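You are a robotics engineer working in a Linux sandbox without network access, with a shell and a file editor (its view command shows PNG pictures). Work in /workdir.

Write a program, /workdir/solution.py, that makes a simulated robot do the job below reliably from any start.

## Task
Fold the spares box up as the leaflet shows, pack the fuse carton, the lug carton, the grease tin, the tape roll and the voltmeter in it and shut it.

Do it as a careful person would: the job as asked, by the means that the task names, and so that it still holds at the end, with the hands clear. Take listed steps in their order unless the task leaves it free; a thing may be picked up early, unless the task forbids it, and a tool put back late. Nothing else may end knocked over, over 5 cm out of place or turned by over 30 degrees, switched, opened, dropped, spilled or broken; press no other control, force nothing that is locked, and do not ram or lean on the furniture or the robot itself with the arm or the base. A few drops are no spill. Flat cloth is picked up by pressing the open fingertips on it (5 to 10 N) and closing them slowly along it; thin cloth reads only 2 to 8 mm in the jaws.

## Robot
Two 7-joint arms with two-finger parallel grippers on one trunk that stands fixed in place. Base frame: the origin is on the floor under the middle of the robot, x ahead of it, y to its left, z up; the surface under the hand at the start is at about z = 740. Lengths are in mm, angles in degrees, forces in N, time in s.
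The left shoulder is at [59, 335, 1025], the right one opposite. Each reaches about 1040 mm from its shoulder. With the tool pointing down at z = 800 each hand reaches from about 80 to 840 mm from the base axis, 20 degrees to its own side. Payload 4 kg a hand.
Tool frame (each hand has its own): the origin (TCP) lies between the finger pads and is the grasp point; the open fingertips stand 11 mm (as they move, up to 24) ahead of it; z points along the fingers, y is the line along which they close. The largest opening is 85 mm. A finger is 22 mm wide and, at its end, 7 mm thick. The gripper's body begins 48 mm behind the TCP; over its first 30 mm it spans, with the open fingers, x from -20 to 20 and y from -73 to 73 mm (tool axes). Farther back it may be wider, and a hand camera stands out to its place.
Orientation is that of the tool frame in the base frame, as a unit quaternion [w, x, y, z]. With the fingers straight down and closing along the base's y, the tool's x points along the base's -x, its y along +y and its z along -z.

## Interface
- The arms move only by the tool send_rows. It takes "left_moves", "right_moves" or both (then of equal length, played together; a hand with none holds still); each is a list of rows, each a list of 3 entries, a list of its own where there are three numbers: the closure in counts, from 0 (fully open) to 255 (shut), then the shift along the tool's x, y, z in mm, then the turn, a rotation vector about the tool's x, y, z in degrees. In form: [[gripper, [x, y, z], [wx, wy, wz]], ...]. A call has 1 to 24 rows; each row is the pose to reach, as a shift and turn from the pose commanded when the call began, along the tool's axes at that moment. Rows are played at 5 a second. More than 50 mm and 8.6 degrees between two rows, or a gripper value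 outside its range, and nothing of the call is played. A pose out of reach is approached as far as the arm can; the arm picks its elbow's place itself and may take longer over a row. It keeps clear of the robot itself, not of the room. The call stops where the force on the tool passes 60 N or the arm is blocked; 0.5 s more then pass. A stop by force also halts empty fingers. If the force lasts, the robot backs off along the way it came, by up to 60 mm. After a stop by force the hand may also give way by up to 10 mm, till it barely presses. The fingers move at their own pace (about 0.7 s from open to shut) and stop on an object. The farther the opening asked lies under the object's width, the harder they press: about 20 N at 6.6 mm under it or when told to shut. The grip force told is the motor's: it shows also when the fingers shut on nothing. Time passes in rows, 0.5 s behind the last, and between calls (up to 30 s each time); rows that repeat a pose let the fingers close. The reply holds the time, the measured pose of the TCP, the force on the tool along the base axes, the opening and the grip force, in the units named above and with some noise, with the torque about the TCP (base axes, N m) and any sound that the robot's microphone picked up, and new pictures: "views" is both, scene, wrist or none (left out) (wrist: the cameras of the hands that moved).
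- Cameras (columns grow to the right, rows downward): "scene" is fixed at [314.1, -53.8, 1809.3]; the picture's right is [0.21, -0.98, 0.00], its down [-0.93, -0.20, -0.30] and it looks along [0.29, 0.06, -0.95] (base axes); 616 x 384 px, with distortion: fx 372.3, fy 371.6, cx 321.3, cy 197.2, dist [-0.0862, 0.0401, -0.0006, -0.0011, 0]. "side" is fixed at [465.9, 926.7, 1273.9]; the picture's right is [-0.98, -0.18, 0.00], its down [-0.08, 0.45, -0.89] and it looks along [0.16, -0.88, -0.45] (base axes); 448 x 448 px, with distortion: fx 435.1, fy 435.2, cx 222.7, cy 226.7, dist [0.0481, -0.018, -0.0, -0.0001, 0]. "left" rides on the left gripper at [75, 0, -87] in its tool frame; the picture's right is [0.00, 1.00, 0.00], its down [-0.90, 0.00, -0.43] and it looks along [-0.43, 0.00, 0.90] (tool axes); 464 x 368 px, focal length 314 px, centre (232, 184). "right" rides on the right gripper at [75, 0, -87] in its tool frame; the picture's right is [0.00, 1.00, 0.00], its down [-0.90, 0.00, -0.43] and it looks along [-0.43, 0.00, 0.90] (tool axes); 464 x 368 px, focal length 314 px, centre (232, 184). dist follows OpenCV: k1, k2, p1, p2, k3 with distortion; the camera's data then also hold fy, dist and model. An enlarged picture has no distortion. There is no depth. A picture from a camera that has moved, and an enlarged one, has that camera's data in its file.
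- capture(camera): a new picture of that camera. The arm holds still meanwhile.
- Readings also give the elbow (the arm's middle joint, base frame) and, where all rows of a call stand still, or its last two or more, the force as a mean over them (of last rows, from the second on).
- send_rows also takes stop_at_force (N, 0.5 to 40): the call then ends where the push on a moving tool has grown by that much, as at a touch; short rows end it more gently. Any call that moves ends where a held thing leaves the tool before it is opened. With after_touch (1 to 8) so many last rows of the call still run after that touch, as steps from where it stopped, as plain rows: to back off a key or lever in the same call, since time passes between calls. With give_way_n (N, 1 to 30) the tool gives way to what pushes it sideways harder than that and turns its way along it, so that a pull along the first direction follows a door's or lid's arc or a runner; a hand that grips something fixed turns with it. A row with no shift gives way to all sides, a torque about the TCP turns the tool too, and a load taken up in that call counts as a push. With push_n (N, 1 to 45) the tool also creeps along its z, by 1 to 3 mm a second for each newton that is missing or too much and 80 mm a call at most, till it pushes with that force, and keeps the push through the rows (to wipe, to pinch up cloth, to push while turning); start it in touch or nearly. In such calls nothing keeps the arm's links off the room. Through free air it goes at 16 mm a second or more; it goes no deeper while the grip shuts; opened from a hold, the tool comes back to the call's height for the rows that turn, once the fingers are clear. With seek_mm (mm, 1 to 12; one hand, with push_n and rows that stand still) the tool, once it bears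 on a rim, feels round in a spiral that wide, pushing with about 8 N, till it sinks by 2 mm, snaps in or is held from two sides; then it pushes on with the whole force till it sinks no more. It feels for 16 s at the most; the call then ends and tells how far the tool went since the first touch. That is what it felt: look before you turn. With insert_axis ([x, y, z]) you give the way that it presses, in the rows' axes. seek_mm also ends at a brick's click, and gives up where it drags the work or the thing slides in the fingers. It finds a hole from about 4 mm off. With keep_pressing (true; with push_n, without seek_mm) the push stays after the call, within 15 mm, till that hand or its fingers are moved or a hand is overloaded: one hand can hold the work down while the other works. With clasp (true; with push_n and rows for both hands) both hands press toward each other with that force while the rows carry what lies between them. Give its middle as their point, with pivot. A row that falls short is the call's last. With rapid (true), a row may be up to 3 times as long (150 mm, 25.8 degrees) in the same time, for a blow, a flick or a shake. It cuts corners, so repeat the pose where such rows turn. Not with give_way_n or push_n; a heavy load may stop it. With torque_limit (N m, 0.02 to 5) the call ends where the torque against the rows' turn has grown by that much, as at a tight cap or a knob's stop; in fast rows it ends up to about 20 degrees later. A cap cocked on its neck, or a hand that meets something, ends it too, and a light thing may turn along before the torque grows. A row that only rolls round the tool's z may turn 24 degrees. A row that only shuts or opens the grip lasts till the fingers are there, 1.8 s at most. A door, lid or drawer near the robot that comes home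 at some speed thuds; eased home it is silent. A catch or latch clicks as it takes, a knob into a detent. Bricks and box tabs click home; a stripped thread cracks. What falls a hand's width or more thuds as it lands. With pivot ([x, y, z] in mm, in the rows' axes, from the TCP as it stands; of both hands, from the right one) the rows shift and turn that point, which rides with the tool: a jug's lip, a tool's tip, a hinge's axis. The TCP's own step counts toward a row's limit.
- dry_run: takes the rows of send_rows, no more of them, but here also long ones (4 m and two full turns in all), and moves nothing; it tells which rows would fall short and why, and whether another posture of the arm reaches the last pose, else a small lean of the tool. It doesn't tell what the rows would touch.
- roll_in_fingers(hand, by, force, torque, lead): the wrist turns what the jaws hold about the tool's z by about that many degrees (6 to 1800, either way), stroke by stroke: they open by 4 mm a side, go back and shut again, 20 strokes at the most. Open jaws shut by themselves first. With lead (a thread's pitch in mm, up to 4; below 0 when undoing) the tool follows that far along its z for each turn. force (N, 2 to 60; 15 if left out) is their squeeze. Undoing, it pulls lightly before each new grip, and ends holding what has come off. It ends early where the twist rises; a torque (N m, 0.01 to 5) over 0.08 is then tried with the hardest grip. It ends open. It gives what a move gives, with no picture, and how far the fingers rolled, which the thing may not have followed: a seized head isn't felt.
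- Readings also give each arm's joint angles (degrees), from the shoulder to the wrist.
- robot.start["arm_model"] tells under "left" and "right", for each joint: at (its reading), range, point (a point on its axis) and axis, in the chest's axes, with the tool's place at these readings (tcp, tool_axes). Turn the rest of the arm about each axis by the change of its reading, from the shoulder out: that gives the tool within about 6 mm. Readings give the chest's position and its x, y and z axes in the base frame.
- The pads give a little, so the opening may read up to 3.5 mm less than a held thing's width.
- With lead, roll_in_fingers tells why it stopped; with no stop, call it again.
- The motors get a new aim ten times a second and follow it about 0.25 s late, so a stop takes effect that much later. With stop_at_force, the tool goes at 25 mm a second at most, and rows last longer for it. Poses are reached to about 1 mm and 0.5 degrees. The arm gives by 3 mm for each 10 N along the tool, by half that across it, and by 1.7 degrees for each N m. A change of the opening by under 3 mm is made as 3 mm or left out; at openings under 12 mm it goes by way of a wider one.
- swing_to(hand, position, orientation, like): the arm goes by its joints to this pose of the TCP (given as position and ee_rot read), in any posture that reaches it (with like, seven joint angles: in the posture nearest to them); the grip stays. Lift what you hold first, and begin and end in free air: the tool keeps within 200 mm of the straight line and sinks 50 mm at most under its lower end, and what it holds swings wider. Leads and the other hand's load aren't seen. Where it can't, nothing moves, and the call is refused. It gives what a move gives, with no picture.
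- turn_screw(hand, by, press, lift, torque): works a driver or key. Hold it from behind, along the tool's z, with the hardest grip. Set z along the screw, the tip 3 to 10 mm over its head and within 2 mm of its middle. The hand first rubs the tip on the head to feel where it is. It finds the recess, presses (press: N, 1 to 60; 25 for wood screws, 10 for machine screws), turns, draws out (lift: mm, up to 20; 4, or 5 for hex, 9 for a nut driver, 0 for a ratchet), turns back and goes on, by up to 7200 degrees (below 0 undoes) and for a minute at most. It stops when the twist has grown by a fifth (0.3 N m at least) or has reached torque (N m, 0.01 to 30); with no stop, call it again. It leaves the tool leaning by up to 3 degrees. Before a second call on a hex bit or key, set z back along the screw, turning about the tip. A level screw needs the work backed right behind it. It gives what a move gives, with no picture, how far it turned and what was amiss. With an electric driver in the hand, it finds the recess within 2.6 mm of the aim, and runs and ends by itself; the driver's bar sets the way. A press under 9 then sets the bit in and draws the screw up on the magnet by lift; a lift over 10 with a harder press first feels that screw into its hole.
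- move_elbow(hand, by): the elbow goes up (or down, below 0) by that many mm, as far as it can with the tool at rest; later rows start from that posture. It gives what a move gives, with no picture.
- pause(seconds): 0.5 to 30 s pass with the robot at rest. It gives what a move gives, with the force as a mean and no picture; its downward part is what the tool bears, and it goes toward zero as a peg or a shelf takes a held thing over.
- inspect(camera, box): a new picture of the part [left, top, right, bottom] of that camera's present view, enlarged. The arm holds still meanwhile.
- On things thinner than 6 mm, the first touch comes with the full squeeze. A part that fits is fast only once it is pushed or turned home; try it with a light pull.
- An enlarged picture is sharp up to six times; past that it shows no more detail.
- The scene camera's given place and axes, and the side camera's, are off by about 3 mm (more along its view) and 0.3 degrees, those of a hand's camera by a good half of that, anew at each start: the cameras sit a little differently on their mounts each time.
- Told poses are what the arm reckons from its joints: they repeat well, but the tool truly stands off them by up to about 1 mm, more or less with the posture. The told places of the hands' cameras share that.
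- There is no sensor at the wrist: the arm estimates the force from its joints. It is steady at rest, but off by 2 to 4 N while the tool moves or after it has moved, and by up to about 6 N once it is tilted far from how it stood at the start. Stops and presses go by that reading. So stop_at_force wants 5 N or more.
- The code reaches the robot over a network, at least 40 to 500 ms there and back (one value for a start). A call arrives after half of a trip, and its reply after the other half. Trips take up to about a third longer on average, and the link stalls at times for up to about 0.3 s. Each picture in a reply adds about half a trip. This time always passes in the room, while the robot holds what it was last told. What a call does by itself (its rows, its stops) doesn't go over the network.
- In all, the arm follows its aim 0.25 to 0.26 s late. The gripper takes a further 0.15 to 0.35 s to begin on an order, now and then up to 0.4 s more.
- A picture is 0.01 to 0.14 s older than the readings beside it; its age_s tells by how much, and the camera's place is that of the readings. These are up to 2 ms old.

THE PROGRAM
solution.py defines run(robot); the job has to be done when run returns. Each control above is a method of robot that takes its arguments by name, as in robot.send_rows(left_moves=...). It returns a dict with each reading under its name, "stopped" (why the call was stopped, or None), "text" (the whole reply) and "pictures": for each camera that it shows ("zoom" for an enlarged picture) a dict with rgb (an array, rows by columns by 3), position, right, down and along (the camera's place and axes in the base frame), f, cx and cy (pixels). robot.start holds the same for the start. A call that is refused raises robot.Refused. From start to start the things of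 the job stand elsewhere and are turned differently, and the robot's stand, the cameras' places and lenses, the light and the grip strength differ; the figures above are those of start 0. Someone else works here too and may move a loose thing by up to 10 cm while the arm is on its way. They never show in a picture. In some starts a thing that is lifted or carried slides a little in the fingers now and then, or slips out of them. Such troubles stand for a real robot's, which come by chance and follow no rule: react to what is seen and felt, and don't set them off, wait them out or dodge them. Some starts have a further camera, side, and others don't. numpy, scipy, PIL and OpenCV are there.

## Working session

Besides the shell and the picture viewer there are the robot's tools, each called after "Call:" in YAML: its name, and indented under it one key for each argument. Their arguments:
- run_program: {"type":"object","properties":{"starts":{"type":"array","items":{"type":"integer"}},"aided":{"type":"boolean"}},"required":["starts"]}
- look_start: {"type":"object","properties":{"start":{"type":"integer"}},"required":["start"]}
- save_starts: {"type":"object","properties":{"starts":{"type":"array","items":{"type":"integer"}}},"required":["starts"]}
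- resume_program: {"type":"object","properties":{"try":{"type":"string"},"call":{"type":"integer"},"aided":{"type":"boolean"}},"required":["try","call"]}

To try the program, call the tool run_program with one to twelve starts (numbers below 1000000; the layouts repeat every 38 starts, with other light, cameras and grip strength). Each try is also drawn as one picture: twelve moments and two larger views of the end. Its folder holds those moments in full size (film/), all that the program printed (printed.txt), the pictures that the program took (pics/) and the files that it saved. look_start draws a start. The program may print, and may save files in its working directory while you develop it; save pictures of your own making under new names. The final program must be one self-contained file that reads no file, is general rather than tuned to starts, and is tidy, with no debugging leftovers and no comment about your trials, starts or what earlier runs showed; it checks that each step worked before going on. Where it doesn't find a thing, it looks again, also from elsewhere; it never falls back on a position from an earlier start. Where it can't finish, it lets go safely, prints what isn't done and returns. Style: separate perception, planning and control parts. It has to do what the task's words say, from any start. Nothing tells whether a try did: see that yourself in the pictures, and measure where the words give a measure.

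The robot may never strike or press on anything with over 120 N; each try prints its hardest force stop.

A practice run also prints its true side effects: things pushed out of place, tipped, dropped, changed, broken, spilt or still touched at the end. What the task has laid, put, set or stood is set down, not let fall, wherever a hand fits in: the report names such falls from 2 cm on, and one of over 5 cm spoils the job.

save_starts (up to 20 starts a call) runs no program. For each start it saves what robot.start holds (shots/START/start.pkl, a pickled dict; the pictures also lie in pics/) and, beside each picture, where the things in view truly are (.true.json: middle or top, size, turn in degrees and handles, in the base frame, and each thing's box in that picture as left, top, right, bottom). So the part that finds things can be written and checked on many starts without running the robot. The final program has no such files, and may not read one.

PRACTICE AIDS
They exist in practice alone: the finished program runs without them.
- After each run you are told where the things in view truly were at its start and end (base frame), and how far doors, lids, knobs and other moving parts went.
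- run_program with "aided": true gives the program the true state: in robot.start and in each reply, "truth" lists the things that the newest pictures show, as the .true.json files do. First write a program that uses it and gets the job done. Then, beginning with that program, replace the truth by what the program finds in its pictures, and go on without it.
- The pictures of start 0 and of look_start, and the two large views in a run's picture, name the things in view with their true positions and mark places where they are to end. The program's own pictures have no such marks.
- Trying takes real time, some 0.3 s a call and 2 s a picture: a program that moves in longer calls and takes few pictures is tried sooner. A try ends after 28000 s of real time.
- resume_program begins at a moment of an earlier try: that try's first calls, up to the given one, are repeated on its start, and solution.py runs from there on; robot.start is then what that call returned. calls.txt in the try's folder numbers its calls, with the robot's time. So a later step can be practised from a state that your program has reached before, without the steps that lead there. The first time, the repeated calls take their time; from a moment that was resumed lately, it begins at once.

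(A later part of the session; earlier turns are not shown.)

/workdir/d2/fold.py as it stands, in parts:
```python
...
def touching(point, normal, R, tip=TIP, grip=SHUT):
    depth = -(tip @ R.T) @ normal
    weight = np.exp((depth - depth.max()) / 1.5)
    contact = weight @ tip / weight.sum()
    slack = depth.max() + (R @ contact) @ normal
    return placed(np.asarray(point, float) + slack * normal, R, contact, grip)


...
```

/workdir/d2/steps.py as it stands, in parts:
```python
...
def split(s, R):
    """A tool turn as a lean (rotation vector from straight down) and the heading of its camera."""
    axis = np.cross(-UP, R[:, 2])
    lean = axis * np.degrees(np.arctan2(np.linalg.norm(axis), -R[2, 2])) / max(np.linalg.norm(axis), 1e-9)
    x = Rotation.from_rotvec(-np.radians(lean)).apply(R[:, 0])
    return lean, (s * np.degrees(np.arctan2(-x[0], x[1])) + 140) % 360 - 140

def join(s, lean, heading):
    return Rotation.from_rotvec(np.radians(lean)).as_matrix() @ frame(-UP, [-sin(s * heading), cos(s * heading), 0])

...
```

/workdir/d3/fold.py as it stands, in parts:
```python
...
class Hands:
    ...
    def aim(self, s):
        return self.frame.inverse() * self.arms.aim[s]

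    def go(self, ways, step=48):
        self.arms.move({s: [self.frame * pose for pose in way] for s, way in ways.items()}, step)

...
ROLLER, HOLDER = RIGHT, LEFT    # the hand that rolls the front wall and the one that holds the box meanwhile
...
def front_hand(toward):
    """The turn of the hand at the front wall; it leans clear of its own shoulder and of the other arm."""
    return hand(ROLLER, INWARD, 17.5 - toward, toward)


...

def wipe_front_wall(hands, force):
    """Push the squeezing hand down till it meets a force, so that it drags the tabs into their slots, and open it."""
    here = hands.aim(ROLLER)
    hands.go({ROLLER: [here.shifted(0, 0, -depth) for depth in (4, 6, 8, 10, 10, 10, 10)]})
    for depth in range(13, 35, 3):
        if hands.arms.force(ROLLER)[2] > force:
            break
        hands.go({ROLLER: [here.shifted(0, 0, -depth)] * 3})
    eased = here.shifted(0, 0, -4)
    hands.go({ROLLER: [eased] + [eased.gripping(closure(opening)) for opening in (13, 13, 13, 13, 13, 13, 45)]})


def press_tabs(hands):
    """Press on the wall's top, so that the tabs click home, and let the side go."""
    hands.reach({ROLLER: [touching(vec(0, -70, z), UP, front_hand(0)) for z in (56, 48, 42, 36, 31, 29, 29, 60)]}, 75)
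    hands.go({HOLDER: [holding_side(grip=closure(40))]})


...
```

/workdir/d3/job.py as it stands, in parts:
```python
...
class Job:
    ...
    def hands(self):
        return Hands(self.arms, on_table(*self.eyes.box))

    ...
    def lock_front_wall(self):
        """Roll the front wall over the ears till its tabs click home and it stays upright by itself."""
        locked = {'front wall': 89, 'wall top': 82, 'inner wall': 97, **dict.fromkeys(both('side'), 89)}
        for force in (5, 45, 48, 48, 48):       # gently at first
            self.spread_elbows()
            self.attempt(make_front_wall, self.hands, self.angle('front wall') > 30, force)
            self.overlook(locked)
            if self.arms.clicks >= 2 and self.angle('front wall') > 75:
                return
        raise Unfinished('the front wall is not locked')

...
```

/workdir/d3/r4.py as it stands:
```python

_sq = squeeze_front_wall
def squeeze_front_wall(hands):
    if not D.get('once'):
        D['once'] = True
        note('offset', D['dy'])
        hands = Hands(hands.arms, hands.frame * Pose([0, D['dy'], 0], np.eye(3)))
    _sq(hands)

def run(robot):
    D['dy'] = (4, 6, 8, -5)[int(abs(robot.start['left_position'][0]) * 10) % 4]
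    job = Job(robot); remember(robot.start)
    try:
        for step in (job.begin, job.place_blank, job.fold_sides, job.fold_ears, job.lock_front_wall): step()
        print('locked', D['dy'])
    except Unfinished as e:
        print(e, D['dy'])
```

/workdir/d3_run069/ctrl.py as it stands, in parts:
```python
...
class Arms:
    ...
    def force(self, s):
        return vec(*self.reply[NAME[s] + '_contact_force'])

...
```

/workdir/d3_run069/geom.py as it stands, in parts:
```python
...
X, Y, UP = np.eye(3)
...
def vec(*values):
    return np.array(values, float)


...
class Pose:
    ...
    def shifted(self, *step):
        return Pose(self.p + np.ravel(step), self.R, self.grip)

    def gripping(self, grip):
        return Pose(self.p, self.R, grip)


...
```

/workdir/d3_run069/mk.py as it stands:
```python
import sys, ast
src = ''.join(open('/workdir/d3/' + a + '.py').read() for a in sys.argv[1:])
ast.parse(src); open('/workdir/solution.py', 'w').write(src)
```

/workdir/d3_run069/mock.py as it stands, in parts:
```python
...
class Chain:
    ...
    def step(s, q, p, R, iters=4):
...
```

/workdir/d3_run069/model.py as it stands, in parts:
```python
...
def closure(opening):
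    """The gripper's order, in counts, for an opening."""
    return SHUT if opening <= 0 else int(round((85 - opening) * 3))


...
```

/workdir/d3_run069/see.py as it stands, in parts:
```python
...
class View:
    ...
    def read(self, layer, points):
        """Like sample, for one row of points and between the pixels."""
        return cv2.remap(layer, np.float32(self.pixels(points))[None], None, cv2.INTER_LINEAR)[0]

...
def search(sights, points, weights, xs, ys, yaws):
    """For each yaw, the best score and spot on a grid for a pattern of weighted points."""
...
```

Call:
run_program:
  starts: [153,162,174,52,64,75,93,96]
  aided: true

```text
start 153: the program ran to its end; ended at 197 s after 81 calls; force stops 0; side effects: none; picture: runs/076_start153/film.png
truly, at the start (base frame, mm): spares box middle [597.0, -42.0, 741.0], turned -76.0 degrees; fuse carton middle [528.0, 201.0, 749.0], turned -132.0 degrees; spares box inside top [598.0, -41.0, 743.0], turned -76.0 degrees; lug carton middle [637.0, 292.0, 750.0], turned 78.0 degrees; grease tin middle [713.0, 220.0, 749.0], turned 22.0 degrees; tape roll middle [481.0, -308.0, 749.0], turned -82.0 degrees; voltmeter middle [756.0, -270.0, 750.0], turned -36.0 degrees; spares box left side middle [566.0, 78.0, 741.0], turned to 0.0 degrees (shut 90.0, open 0.0); spares box left front ear middle [470.0, 54.0, 741.0], turned to -0.0 degrees (shut 90.0, open 0.0); spares box right front ear middle [531.0, -186.0, 741.0], turned to -0.0 degrees (shut 90.0, open 0.0); spares box left back ear middle [659.0, 102.0, 741.0], turned to 0.0 degrees (shut 90.0, open 0.0); spares box right side middle [627.0, -162.0, 741.0], turned to 0.0 degrees (shut 90.0, open 0.0); spares box wall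 top middle [478.0, -72.0, 741.0], turned to -0.0 degrees (shut 90.0, open 0.0); spares box inner wall middle [453.0, -78.0, 741.0], turned to 0.0 degrees (shut 90.0, open 0.0); spares box front wall middle [503.0, -66.0, 741.0], turned to -0.0 degrees (shut 90.0, open 0.0); spares box left lid wing middle [754.0, 116.0, 741.0], turned to 0.0 degrees (shut 90.0, open 0.0)
truly, at the end (base frame, mm): spares box middle [500.0, -61.0, 741.0], turned -90.0 degrees; fuse carton middle [528.0, 201.0, 749.0], turned -132.0 degrees; spares box inside top [502.0, -61.0, 743.0], turned -90.0 degrees; lug carton middle [637.0, 292.0, 750.0], turned 78.0 degrees; grease tin middle [713.0, 220.0, 749.0], turned 22.0 degrees; tape roll middle [481.0, -308.0, 749.0], turned -82.0 degrees; voltmeter middle [756.0, -270.0, 750.0], turned -36.0 degrees; spares box right back ear middle [572.0, -138.0, 764.0], turned to 86.5 degrees (shut 90.0, open 0.0); spares box left back ear middle [573.0, 15.0, 764.0], turned to 87.3 degrees (shut 90.0, open 0.0); spares box left side middle [501.0, 41.0, 764.0], turned to 89.9 degrees (shut 90.0, open 0.0); spares box right side middle [500.0, -163.0, 764.0], turned to 89.2 degrees (shut 90.0, open 0.0); spares box left front ear middle [430.0, 13.0, 764.0], turned to 89.6 degrees (shut 90.0, open 0.0); spares box right front ear middle [429.0, -134.0, 764.0], turned to 89.6 degrees (shut 90.0, open 0.0); spares box wall top middle [429.0, -60.0, 787.0], turned to 89.7 degrees (shut 90.0, open 0.0); spares box back wall middle [597.0, -61.0, 742.0], turned to 0.1 degrees (shut 90.0, open 0.0); spares box right lid wing middle [691.0, -176.0, 742.0], turned to 1.3 degrees (shut 90.0, open 0.0)
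truly, parts that move: spares box left side turns from 90 (shut) to 0 (open) degrees: 0 at the start, -0.2 to 146.7 on the way, 89.9 at the end; spares box left front ear turns from 90 (shut) to 0 (open) degrees: -0 at the start, -27.9 to 151 on the way, 89.6 at the end; spares box right front ear turns from 90 (shut) to 0 (open) degrees: -0 at the start, -28.5 to 151.7 on the way, 89.6 at the end; spares box left back ear turns from 90 (shut) to 0 (open) degrees: 0 at the start, -27.9 to 152.3 on the way, 87.3 at the end; spares box right side turns from 90 (shut) to 0 (open) degrees: 0 at the start, -0.2 to 146.9 on the way, 89.2 at the end; spares box wall top turns from 90 (shut) to 0 (open) degrees: -0 at the start, -0 to 96.5 on the way, 89.7 at the end; spares box inner wall turns from 90 (shut) to 0 (open) degrees: 0 at the start, 0 to 109.2 on the way, 89.4 at the end; spares box front wall turns from 90 (shut) to 0 (open) degrees: -0 at the start, -0 to 90.8 on the way, 89.3 at the end
locked -5

start 162: the program ran to its end; ended at 215 s after 82 calls; force stops 0; side effects: none; picture: runs/076_start162/film.png
truly, at the start (base frame, mm): spares box middle [538.0, -73.0, 741.0], turned -66.0 degrees; fuse carton middle [509.0, 311.0, 749.0], turned 97.0 degrees; spares box inside top [540.0, -72.0, 743.0], turned -66.0 degrees; lug carton middle [628.0, 259.0, 750.0], turned 105.0 degrees; grease tin middle [714.0, 200.0, 749.0], turned 71.0 degrees; tape roll middle [672.0, -416.0, 749.0], turned -26.0 degrees; voltmeter middle [708.0, -296.0, 750.0], turned -156.0 degrees; spares box right front ear middle [499.0, -226.0, 741.0], turned to -0.0 degrees (shut 90.0, open 0.0); spares box left back ear middle [575.0, 80.0, 741.0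], turned to 0.0 degrees (shut 90.0, open 0.0); spares box right side middle [589.0, -186.0, 741.0], turned to 0.0 degrees (shut 90.0, open 0.0); spares box wall top middle [426.0, -123.0, 741.0], turned to -0.0 degrees (shut 90.0, open 0.0); spares box inner wall middle [403.0, -133.0, 741.0], turned to -0.0 degrees (shut 90.0, open 0.0); spares box front wall middle [450.0, -112.0, 741.0], turned to -0.0 degrees (shut 90.0, open 0.0); spares box left side middle [487.0, 41.0, 741.0], turned to 0.0 degrees (shut 90.0, open 0.0); spares box left lid wing middle [665.0, 110.0, 741.0], turned to 0.0 degrees (shut 90.0, open 0.0); spares box left front ear middle [397.0, 0.0, 741.0], turned to -0.0 degrees (shut 90.0, open 0.0)
truly, at the end (base frame, mm): spares box middle [502.0, -62.0, 741.0], turned -89.0 degrees; fuse carton middle [509.0, 311.0, 749.0], turned 97.0 degrees; spares box inside top [504.0, -62.0, 743.0], turned -89.0 degrees; lug carton middle [628.0, 259.0, 750.0], turned 105.0 degrees; grease tin middle [714.0, 200.0, 749.0], turned 71.0 degrees; tape roll middle [672.0, -416.0, 749.0], turned -26.0 degrees; voltmeter middle [708.0, -296.0, 750.0], turned -156.0 degrees; spares box right back ear middle [575.0, -137.0, 764.0], turned to 89.0 degrees (shut 90.0, open 0.0); spares box left back ear middle [573.0, 15.0, 764.0], turned to 88.5 degrees (shut 90.0, open 0.0); spares box right side middle [504.0, -164.0, 764.0], turned to 88.7 degrees (shut 90.0, open 0.0); spares box left side middle [501.0, 40.0, 764.0], turned to 89.5 degrees (shut 90.0, open 0.0); spares box right front ear middle [433.0, -136.0, 765.0], turned to 89.6 degrees (shut 90.0, open 0.0); spares box left front ear middle [430.0, 10.0, 764.0], turned to 89.6 degrees (shut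 90.0, open 0.0); spares box wall top middle [431.0, -63.0, 787.0], turned to 79.7 degrees (shut 90.0, open 0.0); spares box back wall middle [599.0, -60.0, 742.0], turned to 0.2 degrees (shut 90.0, open 0.0); spares box inner wall middle [435.0, -63.0, 766.0], turned to 99.3 degrees (shut 90.0, open 0.0)
truly, parts that move: spares box right front ear turns from 90 (shut) to 0 (open) degrees: -0 at the start, -31.4 to 151.3 on the way, 89.6 at the end; spares box left back ear turns from 90 (shut) to 0 (open) degrees: 0 at the start, -29.5 to 152.5 on the way, 88.5 at the end; spares box right side turns from 90 (shut) to 0 (open) degrees: 0 at the start, -0.1 to 147.6 on the way, 88.7 at the end; spares box wall top turns from 90 (shut) to 0 (open) degrees: -0 at the start, -0 to 92.8 on the way, 79.7 at the end; spares box inner wall turns from 90 (shut) to 0 (open) degrees: -0 at the start, -0 to 109.5 on the way, 99.3 at the end; spares box front wall turns from 90 (shut) to 0 (open) degrees: -0 at the start, -0 to 90.8 on the way, 89.4 at the end; spares box left side turns from 90 (shut) to 0 (open) degrees: 0 at the start, -0.1 to 147.1 on the way, 89.5 at the end; spares box left lid wing turns from 90 (shut) to 0 (open) degrees: 0 at the start, 0 to 1.4 on the way, 1.3 at the end
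locked 8

start 174: the program ran to its end; ended at 240 s after 102 calls; force stops 0; side effects: none; picture: runs/076_start174/film.png
truly, at the start (base frame, mm): spares box middle [427.0, -103.0, 741.0], turned -88.0 degrees; fuse carton middle [301.0, 156.0, 749.0], turned 49.0 degrees; spares box inside top [429.0, -103.0, 743.0], turned -88.0 degrees; lug carton middle [526.0, 138.0, 750.0], turned 157.0 degrees; grease tin middle [423.0, 106.0, 749.0], turned 167.0 degrees; tape roll middle [319.0, -334.0, 749.0], turned 117.0 degrees; voltmeter middle [438.0, -432.0, 750.0], turned 118.0 degrees; spares box right side middle [432.0, -227.0, 741.0], turned to 0.0 degrees (shut 90.0, open 0.0); spares box right back ear middle [528.0, -222.0, 741.0], turned to 0.0 degrees (shut 90.0, open 0.0); spares box right front ear middle [333.0, -231.0, 741.0], turned to -0.0 degrees (shut 90.0, open 0.0); spares box left side middle [422.0, 21.0, 741.0], turned to 0.0 degrees (shut 90.0, open 0.0); spares box right lid wing middle [623.0, -209.0, 741.0], turned to 0.0 degrees (shut 90.0, open 0.0); spares box left back ear middle [518.0, 25.0, 741.0], turned to 0.0 degrees (shut 90.0, open 0.0); spares box back wall middle [524.0, -99.0, 741.0], turned to -0.0 degrees (shut 90.0, open 0.0); spares box left front ear middle [323.0, 17.0, 741.0], turned to -0.0 degrees (shut 90.0, open 0.0); spares box front wall middle [330.0, -107.0, 741.0], turned to -0.0 degrees (shut 90.0, open 0.0)
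truly, at the end (base frame, mm): spares box middle [483.0, -162.0, 741.0], turned -91.0 degrees; fuse carton middle [301.0, 156.0, 749.0], turned 49.0 degrees; spares box inside top [485.0, -162.0, 743.0], turned -91.0 degrees; lug carton middle [526.0, 138.0, 750.0], turned 157.0 degrees; grease tin middle [423.0, 106.0, 749.0], turned 167.0 degrees; tape roll middle [319.0, -334.0, 749.0], turned 117.0 degrees; voltmeter middle [438.0, -432.0, 750.0], turned 118.0 degrees; spares box right back ear middle [554.0, -239.0, 764.0], turned to 86.9 degrees (shut 90.0, open 0.0); spares box left back ear middle [556.0, -86.0, 764.0], turned to 87.4 degrees (shut 90.0, open 0.0); spares box right side middle [482.0, -263.0, 764.0], turned to 89.2 degrees (shut 90.0, open 0.0); spares box left side middle [485.0, -60.0, 764.0], turned to 89.6 degrees (shut 90.0, open 0.0); spares box right front ear middle [411.0, -234.0, 764.0], turned to 89.6 degrees (shut 90.0, open 0.0); spares box left front ear middle [413.0, -87.0, 764.0], turned to 89.6 degrees (shut 90.0, open 0.0); spares box wall top middle [412.0, -161.0, 787.0], turned to 89.9 degrees (shut 90.0, open 0.0); spares box back wall middle [580.0, -163.0, 742.0], turned to 0.0 degrees (shut 90.0, open 0.0); spares box right lid wing middle [673.0, -278.0, 742.0], turned to 1.3 degrees (shut 90.0, open 0.0)
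truly, parts that move: spares box right side turns from 90 (shut) to 0 (open) degrees: 0 at the start, -0.1 to 147.1 on the way, 89.2 at the end; spares box right back ear turns from 90 (shut) to 0 (open) degrees: 0 at the start, -29.1 to 151.9 on the way, 86.9 at the end; spares box right front ear turns from 90 (shut) to 0 (open) degrees: -0 at the start, -29.2 to 151.3 on the way, 89.6 at the end; spares box left side turns from 90 (shut) to 0 (open) degrees: 0 at the start, -0.1 to 146.8 on the way, 89.6 at the end; spares box right lid wing turns from 90 (shut) to 0 (open) degrees: 0 at the start, 0 to 1.5 on the way, 1.3 at the end; spares box left back ear turns from 90 (shut) to 0 (open) degrees: 0 at the start, -28.1 to 151.3 on the way, 87.4 at the end; spares box back wall turns from 90 (shut) to 0 (open) degrees: -0 at the start, -0.1 to 6 on the way, 0 at the end; spares box left front ear turns from 90 (shut) to 0 (open) degrees: -0 at the start, -28.1 to 152.6 on the way, 89.6 at the end
#89 216s send_ L(-102,31,9) F(0,1,-0) op3 j-34,20,84,-45 E424,167,1159 R(-64,-67,11) F(-1,2,1) op19 j-48,50,24,22 E367,-402,1303 lfe=90 ls=90 lbe=87 iw=97 fw=89 wt=70 rfe=90 B483,-163,742/-91/0 stopped in row 15 (right hand): the held thing left the tool; the commanded pose is now the measured one
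locked 4

start 52: the program ran to its end; ended at 212 s after 82 calls; force stops 0; side effects: none; picture: runs/076_start52/film.png
truly, at the start (base frame, mm): spares box middle [578.0, -54.0, 741.0], turned -122.0 degrees; fuse carton middle [526.0, 195.0, 749.0], turned 166.0 degrees; spares box inside top [579.0, -54.0, 743.0], turned -122.0 degrees; lug carton middle [487.0, 292.0, 750.0], turned 45.0 degrees; grease tin middle [708.0, 192.0, 749.0], turned -16.0 degrees; tape roll middle [584.0, -288.0, 749.0], turned -77.0 degrees; voltmeter middle [658.0, -382.0, 750.0], turned -11.0 degrees; spares box left front ear middle [558.0, 104.0, 741.0], turned to -0.0 degrees (shut 90.0, open 0.0); spares box inner wall middle [452.0, 24.0, 741.0], turned to 0.0 degrees (shut 90.0, open 0.0); spares box wall top middle [473.0, 11.0, 741.0], turned to -0.0 degrees (shut 90.0, open 0.0); spares box front wall middle [496.0, -3.0, 741.0], turned to -0.0 degrees (shut 90.0, open 0.0); spares box left side middle [643.0, 52.0, 741.0], turned to 0.0 degrees (shut 90.0, open 0.0); spares box right side middle [513.0, -159.0, 741.0], turned to 0.0 degrees (shut 90.0, open 0.0); spares box left back ear middle [725.0, 1.0, 741.0], turned to 0.0 degrees (shut 90.0, open 0.0); spares box right back ear middle [595.0, -209.0, 741.0], turned to 0.0 degrees (shut 90.0, open 0.0); spares box right front ear middle [428.0, -107.0, 741.0], turned to -0.0 degrees (shut 90.0, open 0.0)
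truly, at the end (base frame, mm): spares box middle [498.0, -63.0, 741.0], turned -90.0 degrees; fuse carton middle [526.0, 195.0, 749.0], turned 166.0 degrees; spares box inside top [500.0, -63.0, 743.0], turned -90.0 degrees; lug carton middle [487.0, 292.0, 750.0], turned 45.0 degrees; grease tin middle [708.0, 192.0, 749.0], turned -16.0 degrees; tape roll middle [584.0, -288.0, 749.0], turned -77.0 degrees; voltmeter middle [658.0, -382.0, 750.0], turned -11.0 degrees; spares box right back ear middle [569.0, -139.0, 764.0], turned to 88.3 degrees (shut 90.0, open 0.0); spares box left back ear middle [570.0, 13.0, 764.0], turned to 87.7 degrees (shut 90.0, open 0.0); spares box left side middle [498.0, 39.0, 764.0], turned to 89.8 degrees (shut 90.0, open 0.0); spares box right side middle [498.0, -165.0, 764.0], turned to 88.9 degrees (shut 90.0, open 0.0); spares box right front ear middle [427.0, -136.0, 765.0], turned to 89.6 degrees (shut 90.0, open 0.0); spares box left front ear middle [427.0, 10.0, 764.0], turned to 89.6 degrees (shut 90.0, open 0.0); spares box wall top middle [427.0, -63.0, 787.0], turned to 84.6 degrees (shut 90.0, open 0.0); spares box back wall middle [595.0, -63.0, 742.0], turned to 0.0 degrees (shut 90.0, open 0.0); spares box left lid wing middle [689.0, 51.0, 742.0], turned to 1.2 degrees (shut 90.0, open 0.0)
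truly, parts that move: spares box left front ear turns from 90 (shut) to 0 (open) degrees: -0 at the start, -28.6 to 153.2 on the way, 89.6 at the end; spares box inner wall turns from 90 (shut) to 0 (open) degrees: 0 at the start, 0 to 108.8 on the way, 94.5 at the end; spares box wall top turns from 90 (shut) to 0 (open) degrees: -0 at the start, -0 to 89.9 on the way, 84.6 at the end; spares box front wall turns from 90 (shut) to 0 (open) degrees: -0 at the start, -0 to 90.8 on the way, 89.4 at the end; spares box left side turns from 90 (shut) to 0 (open) degrees: 0 at the start, -0.2 to 146.9 on the way, 89.8 at the end; spares box right side turns from 90 (shut) to 0 (open) degrees: 0 at the start, -0.1 to 146.9 on the way, 88.9 at the end; spares box left back ear turns from 90 (shut) to 0 (open) degrees: 0 at the start, -28.5 to 152.6 on the way, 87.7 at the end; spares box right back ear turns from 90 (shut) to 0 (open) degrees: 0 at the start, -28.5 to 152.4 on the way, 88.3 at the end
locked 4

start 64: the program ran to its end; ended at 260 s after 127 calls; force stops 0; side effects: none; picture: runs/076_start64/film.png
truly, at the start (base frame, mm): spares box middle [540.0, 87.0, 741.0], turned -102.0 degrees; fuse carton middle [462.0, 419.0, 749.0], turned 171.0 degrees; spares box inside top [541.0, 87.0, 743.0], turned -102.0 degrees; lug carton middle [586.0, 330.0, 750.0], turned 120.0 degrees; grease tin middle [464.0, 315.0, 749.0], turned -59.0 degrees; tape roll middle [416.0, -107.0, 749.0], turned 122.0 degrees; voltmeter middle [558.0, -128.0, 750.0], turned -36.0 degrees; spares box right front ear middle [416.0, -13.0, 741.0], turned to -0.0 degrees (shut 90.0, open 0.0); spares box right side middle [513.0, -34.0, 741.0],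 turned to 0.0 degrees (shut 90.0, open 0.0); spares box front wall middle [445.0, 108.0, 741.0], turned to -0.0 degrees (shut 90.0, open 0.0); spares box wall top middle [420.0, 113.0, 741.0], turned to -0.0 degrees (shut 90.0, open 0.0); spares box right back ear middle [608.0, -54.0, 741.0], turned to 0.0 degrees (shut 90.0, open 0.0); spares box inner wall middle [395.0, 118.0, 741.0], turned to 0.0 degrees (shut 90.0, open 0.0); spares box left front ear middle [469.0, 229.0, 741.0], turned to -0.0 degrees (shut 90.0, open 0.0); spares box back wall middle [634.0, 67.0, 741.0], turned to -0.0 degrees (shut 90.0, open 0.0); spares box left side middle [566.0, 209.0, 741.0], turned to 0.0 degrees (shut 90.0, open 0.0)
truly, at the end (base frame, mm): spares box middle [493.0, -53.0, 741.0], turned -91.0 degrees; fuse carton middle [462.0, 419.0, 749.0], turned 171.0 degrees; spares box inside top [495.0, -53.0, 743.0], turned -91.0 degrees; lug carton middle [586.0, 330.0, 750.0], turned 120.0 degrees; grease tin middle [464.0, 315.0, 749.0], turned -59.0 degrees; tape roll middle [381.0, -343.0, 749.0], turned 121.0 degrees; voltmeter middle [583.0, -280.0, 750.0], turned -36.0 degrees; spares box right back ear middle [564.0, -130.0, 764.0], turned to 86.4 degrees (shut 90.0, open 0.0); spares box left back ear middle [567.0, 22.0, 764.0], turned to 86.4 degrees (shut 90.0, open 0.0); spares box left side middle [495.0, 49.0, 764.0], turned to 89.8 degrees (shut 90.0, open 0.0); spares box right side middle [492.0, -154.0, 764.0], turned to 89.7 degrees (shut 90.0, open 0.0); spares box left front ear middle [423.0, 21.0, 764.0], turned to 89.6 degrees (shut 90.0, open 0.0); spares box right front ear middle [421.0, -125.0, 764.0], turned to 89.6 degrees (shut 90.0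, open 0.0); spares box back wall middle [590.0, -54.0, 742.0], turned to 0.0 degrees (shut 90.0, open 0.0); spares box wall top middle [422.0, -52.0, 786.0], turned to 93.9 degrees (shut 90.0, open 0.0); spares box right lid wing middle [683.0, -170.0, 742.0], turned to 1.3 degrees (shut 90.0, open 0.0)
truly, parts that move: spares box right front ear turns from 90 (shut) to 0 (open) degrees: -0 at the start, -27.9 to 152 on the way, 89.6 at the end; spares box right side turns from 90 (shut) to 0 (open) degrees: 0 at the start, -0.1 to 146.7 on the way, 89.7 at the end; spares box front wall turns from 90 (shut) to 0 (open) degrees: -0 at the start, -0 to 90.8 on the way, 89.4 at the end; spares box wall top turns from 90 (shut) to 0 (open) degrees: -0 at the start, -0 to 96.5 on the way, 93.9 at the end; spares box right back ear turns from 90 (shut) to 0 (open) degrees: 0 at the start, -27.9 to 150.9 on the way, 86.4 at the end; spares box inner wall turns from 90 (shut) to 0 (open) degrees: 0 at the start, 0 to 108.2 on the way, 85.2 at the end; spares box left front ear turns from 90 (shut) to 0 (open) degrees: -0 at the start, -33.8 to 150.4 on the way, 89.6 at the end; spares box back wall turns from 90 (shut) to 0 (open) degrees: -0 at the start, -0.1 to 6.1 on the way, 0 at the end
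#119 240s send_ L(-102,33,8) F(2,1,0) op3 j-31,19,76,-39 E431,247,1205 R(-61,-63,10) F(0,1,0) op25 j-47,49,28,13 E392,-316,1283 lfe=90 ls=91 lbe=86 iw=62 fw=89 wt=96 rfe=90 B494,-51,743/-91/1 stopped in row 10 (right hand): the held thing left the tool; the commanded pose is now the measured one
locked -5

start 75: the program ran to its end; ended at 227 s after 103 calls; force stops 0; side effects: none; picture: runs/076_start75/film.png
truly, at the start (base frame, mm): spares box middle [526.0, 6.0, 741.0], turned -97.0 degrees; fuse carton middle [423.0, 236.0, 749.0], turned 136.0 degrees; spares box inside top [528.0, 6.0, 743.0], turned -97.0 degrees; lug carton middle [685.0, 242.0, 750.0], turned 65.0 degrees; grease tin middle [516.0, 264.0, 749.0], turned -108.0 degrees; tape roll middle [499.0, -290.0, 749.0], turned -110.0 degrees; voltmeter middle [388.0, -213.0, 750.0], turned 110.0 degrees; spares box right side middle [510.0, -117.0, 741.0], turned to 0.0 degrees (shut 90.0, open 0.0); spares box right back ear middle [605.0, -129.0, 741.0], turned to 0.0 degrees (shut 90.0, open 0.0); spares box right front ear middle [411.0, -104.0, 741.0], turned to -0.0 degrees (shut 90.0, open 0.0); spares box left side middle [542.0, 129.0, 741.0], turned to 0.0 degrees (shut 90.0, open 0.0); spares box left front ear middle [444.0, 142.0, 741.0], turned to -0.0 degrees (shut 90.0, open 0.0); spares box left back ear middle [637.0, 116.0, 741.0], turned to 0.0 degrees (shut 90.0, open 0.0); spares box right lid wing middle [701.0, -132.0, 741.0], turned to 0.0 degrees (shut 90.0, open 0.0); leaflet middle [890.0, 379.0, 873.0], turned -87.0 degrees; spares box front wall middle [430.0, 19.0, 741.0], turned to -0.0 degrees (shut 90.0, open 0.0)
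truly, at the end (base frame, mm): spares box middle [497.0, -42.0, 742.0], turned -90.0 degrees; fuse carton middle [423.0, 236.0, 749.0], turned 136.0 degrees; spares box inside top [499.0, -42.0, 743.0], turned -90.0 degrees; lug carton middle [685.0, 242.0, 750.0], turned 65.0 degrees; grease tin middle [516.0, 264.0, 749.0], turned -108.0 degrees; tape roll middle [499.0, -290.0, 749.0], turned -110.0 degrees; voltmeter middle [389.0, -253.0, 750.0], turned 110.0 degrees; spares box right back ear middle [569.0, -119.0, 764.0], turned to 87.6 degrees (shut 90.0, open 0.0); spares box left back ear middle [568.0, 34.0, 764.0], turned to 89.2 degrees (shut 90.0, open 0.0); spares box right side middle [497.0, -144.0, 764.0], turned to 88.8 degrees (shut 90.0, open 0.0); spares box left side middle [497.0, 59.0, 764.0], turned to 89.9 degrees (shut 90.0, open 0.0); spares box right front ear middle [426.0, -116.0, 765.0], turned to 89.6 degrees (shut 90.0, open 0.0); spares box left front ear middle [426.0, 31.0, 764.0], turned to 89.6 degrees (shut 90.0, open 0.0); spares box wall top middle [426.0, -42.0, 787.0], turned to 80.7 degrees (shut 90.0, open 0.0); spares box back wall middle [594.0, -42.0, 742.0], turned to -0.0 degrees (shut 90.0, open 0.0); spares box left lid wing middle [688.0, 72.0, 742.0], turned to 1.2 degrees (shut 90.0, open 0.0)
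truly, parts that move: spares box right side turns from 90 (shut) to 0 (open) degrees: 0 at the start, -0.1 to 147.1 on the way, 88.8 at the end; spares box right back ear turns from 90 (shut) to 0 (open) degrees: 0 at the start, -29.2 to 152.6 on the way, 87.6 at the end; spares box right front ear turns from 90 (shut) to 0 (open) degrees: -0 at the start, -29.3 to 151.8 on the way, 89.6 at the end; spares box left side turns from 90 (shut) to 0 (open) degrees: 0 at the start, -0.1 to 146.7 on the way, 89.9 at the end; spares box left front ear turns from 90 (shut) to 0 (open) degrees: -0 at the start, -27.9 to 152.4 on the way, 89.6 at the end; spares box left back ear turns from 90 (shut) to 0 (open) degrees: 0 at the start, -27.9 to 154.1 on the way, 89.2 at the end; spares box right lid wing turns from 90 (shut) to 0 (open) degrees: 0 at the start, 0 to 1.5 on the way, 1.3 at the end; spares box front wall turns from 90 (shut) to 0 (open) degrees: -0 at the start, -0 to 90.7 on the way, 89.4 at the end
locked 8

start 93: the program ran to its end; ended at 249 s after 105 calls; force stops 0; side effects: none; picture: runs/076_start93/film.png
truly, at the start (base frame, mm): spares box middle [409.0, -111.0, 741.0], turned -94.0 degrees; fuse carton middle [456.0, 222.0, 749.0], turned 94.0 degrees; spares box inside top [411.0, -112.0, 743.0], turned -94.0 degrees; lug carton middle [476.0, 109.0, 750.0], turned 108.0 degrees; grease tin middle [390.0, 98.0, 749.0], turned -34.0 degrees; tape roll middle [543.0, -425.0, 749.0], turned 18.0 degrees; voltmeter middle [529.0, -333.0, 750.0], turned 91.0 degrees; spares box left back ear middle [513.0, 6.0, 741.0], turned to 0.0 degrees (shut 90.0, open 0.0); spares box left lid wing middle [607.0, -10.0,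 741.0], turned to 0.0 degrees (shut 90.0, open 0.0); spares box left side middle [417.0, 12.0, 741.0], turned to 0.0 degrees (shut 90.0, open 0.0); spares box right back ear middle [497.0, -241.0, 741.0], turned to 0.0 degrees (shut 90.0, open 0.0); spares box right lid wing middle [593.0, -237.0, 741.0], turned to 0.0 degrees (shut 90.0, open 0.0); spares box right side middle [402.0, -235.0, 741.0], turned to 0.0 degrees (shut 90.0, open 0.0); spares box back wall middle [506.0, -118.0, 741.0], turned to -0.0 degrees (shut 90.0, open 0.0); spares box left front ear middle [318.0, 19.0, 741.0], turned to -0.0 degrees (shut 90.0, open 0.0); spares box lid middle [597.0, -123.0, 741.0], turned to -0.0 degrees (shut 90.0, open 0.0)
truly, at the end (base frame, mm): spares box middle [497.0, -83.0, 741.0], turned -91.0 degrees; fuse carton middle [456.0, 222.0, 749.0], turned 94.0 degrees; spares box inside top [498.0, -83.0, 743.0], turned -91.0 degrees; lug carton middle [557.0, 170.0, 750.0], turned 106.0 degrees; grease tin middle [380.0, 83.0, 749.0], turned -30.0 degrees; tape roll middle [543.0, -425.0, 749.0], turned 18.0 degrees; voltmeter middle [529.0, -333.0, 750.0], turned 91.0 degrees; spares box right back ear middle [567.0, -160.0, 764.0], turned to 88.4 degrees (shut 90.0, open 0.0); spares box left back ear middle [569.0, -7.0, 764.0], turned to 88.8 degrees (shut 90.0, open 0.0); spares box left side middle [498.0, 19.0, 764.0], turned to 89.8 degrees (shut 90.0, open 0.0); spares box right side middle [495.0, -184.0, 764.0], turned to 89.7 degrees (shut 90.0, open 0.0); spares box left front ear middle [427.0, -9.0, 764.0], turned to 89.6 degrees (shut 90.0, open 0.0); spares box right front ear middle [425.0, -155.0, 764.0], turned to 89.6 degrees (shut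 90.0, open 0.0); spares box back wall middle [593.0, -84.0, 742.0], turned to 0.1 degrees (shut 90.0, open 0.0); spares box wall top middle [426.0, -82.0, 786.0], turned to 93.5 degrees (shut 90.0, open 0.0); spares box right lid wing middle [686.0, -199.0, 742.0], turned to 1.3 degrees (shut 90.0, open 0.0)
truly, parts that move: spares box left back ear turns from 90 (shut) to 0 (open) degrees: 0 at the start, -30 to 153 on the way, 88.8 at the end; spares box left lid wing turns from 90 (shut) to 0 (open) degrees: 0 at the start, 0 to 1.4 on the way, 1.2 at the end; spares box left side turns from 90 (shut) to 0 (open) degrees: 0 at the start, 0 to 147.3 on the way, 89.8 at the end; spares box right back ear turns from 90 (shut) to 0 (open) degrees: 0 at the start, -28.9 to 152.7 on the way, 88.4 at the end; spares box right lid wing turns from 90 (shut) to 0 (open) degrees: 0 at the start, 0 to 1.5 on the way, 1.3 at the end; spares box right side turns from 90 (shut) to 0 (open) degrees: 0 at the start, -0.1 to 147 on the way, 89.7 at the end; spares box back wall turns from 90 (shut) to 0 (open) degrees: -0 at the start, -0.1 to 6 on the way, 0.1 at the end; spares box left front ear turns from 90 (shut) to 0 (open) degrees: -0 at the start, -30.1 to 151.7 on the way, 89.6 at the end
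locked -5

start 96: the program ran to its end; ended at 223 s after 104 calls; force stops 0; side effects: none; picture: runs/076_start96/film.png
truly, at the start (base frame, mm): spares box middle [478.0, 8.0, 741.0], turned -114.0 degrees; fuse carton middle [326.0, 331.0, 749.0], turned -58.0 degrees; spares box inside top [479.0, 7.0, 743.0], turned -114.0 degrees; lug carton middle [277.0, 196.0, 750.0], turned 102.0 degrees; grease tin middle [426.0, 238.0, 749.0], turned -77.0 degrees; tape roll middle [492.0, -215.0, 749.0], turned -85.0 degrees; voltmeter middle [583.0, -339.0, 750.0], turned -6.0 degrees; spares box right back ear middle [515.0, -145.0, 741.0], turned to 0.0 degrees (shut 90.0, open 0.0); spares box right lid wing middle [606.0, -174.0, 741.0], turned to 0.0 degrees (shut 90.0, open 0.0); spares box right side middle [427.0, -106.0, 741.0], turned to 0.0 degrees (shut 90.0, open 0.0); spares box back wall middle [566.0, -32.0, 741.0], turned to -0.0 degrees (shut 90.0, open 0.0); spares box lid middle [650.0, -69.0, 741.0], turned to 0.0 degrees (shut 90.0, open 0.0); spares box right front ear middle [337.0, -65.0, 741.0], turned to -0.0 degrees (shut 90.0, open 0.0); spares box lid flap middle [729.0, -105.0, 741.0], turned to 0.0 degrees (shut 90.0, open 0.0); spares box left front ear middle [438.0, 161.0, 741.0], turned to -0.0 degrees (shut 90.0, open 0.0); spares box front wall middle [389.0, 47.0, 741.0], turned to -0.0 degrees (shut 90.0, open 0.0)
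truly, at the end (base frame, mm): spares box middle [498.0, -50.0, 741.0], turned -90.0 degrees; fuse carton middle [326.0, 331.0, 749.0], turned -58.0 degrees; spares box inside top [499.0, -50.0, 743.0], turned -90.0 degrees; lug carton middle [277.0, 196.0, 750.0], turned 102.0 degrees; grease tin middle [426.0, 238.0, 749.0], turned -77.0 degrees; tape roll middle [414.0, -259.0, 749.0], turned -84.0 degrees; voltmeter middle [583.0, -339.0, 750.0], turned -6.0 degrees; spares box right back ear middle [569.0, -127.0, 764.0], turned to 87.3 degrees (shut 90.0, open 0.0); spares box left back ear middle [570.0, 26.0, 764.0], turned to 87.2 degrees (shut 90.0, open 0.0); spares box right side middle [497.0, -152.0, 764.0], turned to 88.8 degrees (shut 90.0, open 0.0); spares box left side middle [498.0, 52.0, 764.0], turned to 89.8 degrees (shut 90.0, open 0.0); spares box right front ear middle [426.0, -123.0, 765.0], turned to 89.6 degrees (shut 90.0, open 0.0); spares box left front ear middle [427.0, 24.0, 764.0], turned to 89.6 degrees (shut 90.0, open 0.0); spares box wall top middle [427.0, -49.0, 787.0], turned to 81.5 degrees (shut 90.0, open 0.0); spares box back wall middle [594.0, -50.0, 741.0], turned to -0.0 degrees (shut 90.0, open 0.0); spares box left lid wing middle [690.0, 63.0, 742.0], turned to 1.2 degrees (shut 90.0, open 0.0)
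truly, parts that move: spares box right back ear turns from 90 (shut) to 0 (open) degrees: 0 at the start, -32.1 to 152.9 on the way, 87.3 at the end; spares box right lid wing turns from 90 (shut) to 0 (open) degrees: 0 at the start, 0 to 1.5 on the way, 1.3 at the end; spares box right side turns from 90 (shut) to 0 (open) degrees: 0 at the start, -0.1 to 147.8 on the way, 88.8 at the end; spares box back wall turns from 90 (shut) to 0 (open) degrees: -0 at the start, -0.1 to 6 on the way, -0 at the end; spares box lid turns from 90 (shut) to 0 (open) degrees: 0 at the start, -0.1 to 0 on the way, 0 at the end; spares box right front ear turns from 90 (shut) to 0 (open) degrees: -0 at the start, -32.2 to 151.1 on the way, 89.6 at the end; spares box lid flap turns from 90 (shut) to 0 (open) degrees: 0 at the start, 0 to 0 on the way, 0 at the end; spares box left front ear turns from 90 (shut) to 0 (open) degrees: -0 at the start, -31.6 to 151.6 on the way, 89.6 at the end
#96 203s send_ L(-102,31,10) F(2,2,2) op3 j-31,19,77,-39 E432,250,1205 R(-64,-60,8) F(-1,2,-2) op31 j-48,49,30,15 E400,-319,1273 lfe=90 ls=90 lbe=87 iw=56 fw=89 wt=97 rfe=90 B501,-51,742/-90/0 stopped in row 7 (right hand): the held thing left the tool; the commanded pose is now the measured one
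locked 6
```

```bash
cd /workdir; for d in runs/076_start*; do echo $d $(grep offset $d/log.txt); sed -n '/^> squeeze_front/,$p' $d/log.txt | grep '^#' | python -c "
import sys,re
for l in sys.stdin:
    m=re.search(r'R\(([-\d,]+)\) F\(([-\d,]+)\)( op\d+)?', l); a=dict(re.findall(r' (iw|wt|fw)=(-?\d+)', l))
    print('  ',m.group(1),'F'+m.group(2),m.group(3) or '',a.get('fw'),a.get('wt'),a.get('iw'),'CLICK' if 'click' in l else '', end=' |')
print()
"; done
```

```text
runs/076_start153 offset -5
   -63,-61,9 F1,3,2  op43 88 96 47  |   -61,-71,12 F1,8,0  op10 90 71 109  |   -61,-71,11 F7,4,20  op10 90 72 108  |   -62,-76,7 F2,0,-0  op45 89 80 99  |   -10,-71,64 F2,0,-2  89 90 89 CLICK |   -11,-70,64 F2,0,-2  89 90 89  |   98,61,190 F2,1,-0  None 90 None  |
runs/076_start162 offset 8
   -65,-53,10 F1,-3,8  op43 90 92 40  |   -64,-71,9 F1,-3,-3  op9 90 71 110  |   -64,-71,8 F5,-6,15  op9 90 71 109  |   -65,-69,7 F0,-0,0  op45 90 73 105  |   -13,-77,63 F0,0,0  89 80 99 CLICK |   -13,-76,63 F0,1,0  89 80 99  |   99,53,190 F-0,0,-0  None 80 99  |
runs/076_start174 offset 4
   -65,-55,8 F0,-1,4  op42 89 91 44  |   -64,-70,10 F-0,-0,1  op11 90 70 108  |   -65,-70,7 F1,-4,17  op10 90 70 109  |   -64,-69,6 F-0,0,2  op45 88 69 85  |   -13,-74,63 F1,0,-0  50 51 61  |   -14,-73,63 F1,0,-0  50 51 61  |   98,56,189 F-0,-1,-1  None None 61  |   98,56,189 F-0,-1,-1  None None 61  |   98,56,189 F-0,-1,-0  None None 61  |   -65,-120,95 F2,0,-0  50 51 61  |   -64,-120,95 F2,0,-0  50 51 61  |   -64,-121,95 F2,0,-0  50 51 61  |   -63,-57,7 F-1,-2,2  op41 87 61 75  |   -64,-67,11 F-1,2,1  op19 89 70 97  |   -63,-71,11 F1,2,1  op9 90 70 110  |   -63,-71,7 F4,0,17  op9 90 79 102  |   -63,-71,7 F4,-2,24  op9 90 80 100 CLICK |   -64,-71,7 F5,-2,29  op10 90 80 100  |   -64,-71,6 F6,-4,37  op10 90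 80 100  |   -64,-70,6 F7,-5,44  op10 90 80 100  |   -64,-71,6 F9,-5,52  op10 90 80 100  |   -63,-73,6 F-0,-0,0  op45 89 80 99  |   -12,-71,64 F1,-3,-1  89 90 89  |   -11,-70,63 F1,-3,-1  89 90 89  |   98,61,190 F0,0,0  None 90 None  |
runs/076_start52 offset 4
   -63,-54,8 F2,-2,4  op44 89 89 43  |   -63,-70,10 F1,-3,-0  op9 90 71 109  |   -63,-70,10 F4,-6,18  op9 90 74 106  |   -62,-70,7 F0,-1,-0  op46 90 75 104  |   -11,-73,63 F2,0,-0  89 85 94 CLICK |   -13,-73,63 F1,0,-0  89 85 94  |   98,56,190 F2,1,-1  None 85 None  |
runs/076_start64 offset -5
   -62,-59,8 F-0,3,4  op43 88 96 44  |   -61,-63,10 F0,1,0  op25 89 96 62  |   -61,-70,11 F1,5,3  op11 90 70 108  |   -62,-71,8 F4,2,16  op9 90 72 108  |   -62,-75,7 F1,-0,2  op45 90 79 100  |   -10,-68,63 F1,-1,-1  89 94 85 CLICK |   -11,-68,63 F1,-1,-1  89 94 85  |   96,64,189 F-1,-0,2  None 94 None  |
runs/076_start75 offset 8
   -65,-54,10 F-0,-7,7  op44 90 90 42  |   -64,-70,9 F-0,-6,-1  op9 90 70 110  |   -63,-70,8 F5,-10,19  op9 90 70 110  |   -64,-67,6 F1,-0,1  op46 90 73 106  |   -11,-75,63 F-0,-2,1  89 81 98 CLICK |   -10,-70,63 F-0,-2,1  89 81 98  |   99,60,190 F-1,-1,2  None 81 None  |
runs/076_start93 offset -5
   -66,-61,8 F4,1,4  op42 88 96 48  |   -63,-71,12 F2,5,3  op9 90 74 106  |   -63,-71,11 F6,2,23  op9 90 76 104  |   -64,-75,7 F3,0,1  op45 89 80 98 CLICK |   -13,-71,63 F3,-1,0  89 94 86  |   -13,-70,63 F4,-1,1  89 94 86  |   95,62,190 F3,-0,0  None 94 None  |
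runs/076_start96 offset 6
   -65,-54,9 F-0,-1,3  op44 90 92 39  |   -64,-60,8 F-1,2,-2  op31 89 97 56  |   -65,-71,10 F-1,1,-2  op9 90 70 110  |   -65,-71,10 F3,-3,19  op9 90 72 108  |   -65,-68,7 F0,2,-1  op45 90 76 103  |   -13,-74,63 F1,1,-1  89 82 98 CLICK |   -12,-71,63 F1,1,-1  89 82 98  |   99,58,189 F-0,4,-2  None 82 None  |
```

```bash
cd /workdir; python - <<'E'
p='d3/fold.py'; s=open(p).read()
a=s.index('def wipe_front_wall'); b=s.index('def press_tabs')
s=s[:a]+'''def wipe_front_wall(hands, force):
    """Push the squeezing hand down till the tabs click or it meets that force, and open it.

    The hand also pulls toward the front, so that it is the inner wall that it drags down and lets go of last.
    """
    arms, here = hands.arms, hands.aim(ROLLER).shifted(0, -3, 0)
    clicks = arms.clicks
    hands.go({ROLLER: [here.shifted(0, 0, -depth) for depth in (0, 4, 6, 8, 10, 10, 10)]})
    for depth in range(13, 35, 3):
        if arms.clicks >= clicks + 2 or arms.force(ROLLER)[2] > force:
            break
        hands.go({ROLLER: [here.shifted(0, 0, -depth)] * 3})
    eased = here.shifted(0, 0, -4)
    hands.go({ROLLER: [eased] + [eased.gripping(closure(opening)) for opening in (13, 13, 13, 13, 13, 13, 45)]})


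'''+s[b:]
s=s.replace("touching(vec(0, -70, z), UP, front_hand(0)) for z in (56, 48, 42, 36, 31, 29, 29, 60)","touching(vec(0, -69.5, z), UP, front_hand(0)) for z in (56, 48, 42, 36, 31, 30, 30, 60)")
open(p,'w').write(s)
p='d3/job.py'; s=open(p).read()
s=s.replace("for force in (5, 45, 48, 48, 48):","for force in (10, 45, 45, 45, 45):")
open(p,'w').write(s)
E
awk 'length>120' d3/fold.py d3/job.py
sed -i 's/(4, 6, 8, -5)/(4, 5, 0, -4)/' d3/r4.py
python - <<'E'
p='/workdir/d3/r4.py'; s=open(p).read()
s=s.replace('''        for step in (job.begin, job.place_blank, job.fold_sides, job.fold_ears, job.lock_front_wall): step()
''','''        for step in (job.begin, job.place_blank, job.fold_sides, job.fold_ears, job.lock_front_wall): step()
''')
open(p,'w').write(s)
E
python d3/mk.py geom model see poses plan ctrl fold job dbg dbg2 r4
cat > tmp/fw2.sh <<'E'
for d in /workdir/runs/$1_start*; do echo $(basename $d) $(grep offset $d/log.txt); sed -n '/^> squeeze_front/,/^> fold_flap/p' $d/log.txt | grep '^#' | python -c "
import sys,re
for l in sys.stdin:
    m=re.search(r'R\(([-\d,]+)\) F\(([-\d,]+)\)( op\d+)?', l); a=dict(re.findall(r' (iw|wt|fw)=(-?\d+)', l))
    if int(m.group(1).split(',')[2]) < 90: print(m.group(1).split(',',1)[1],'F'+m.group(2).split(',',1)[1]+(m.group(3) or ''),'/'.join(a.get(k,'') for k in ('fw','wt','iw')),'CLICK' if 'click' in l else '', end='| ')
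print()
"; done
E
```

```text
(no output)
```

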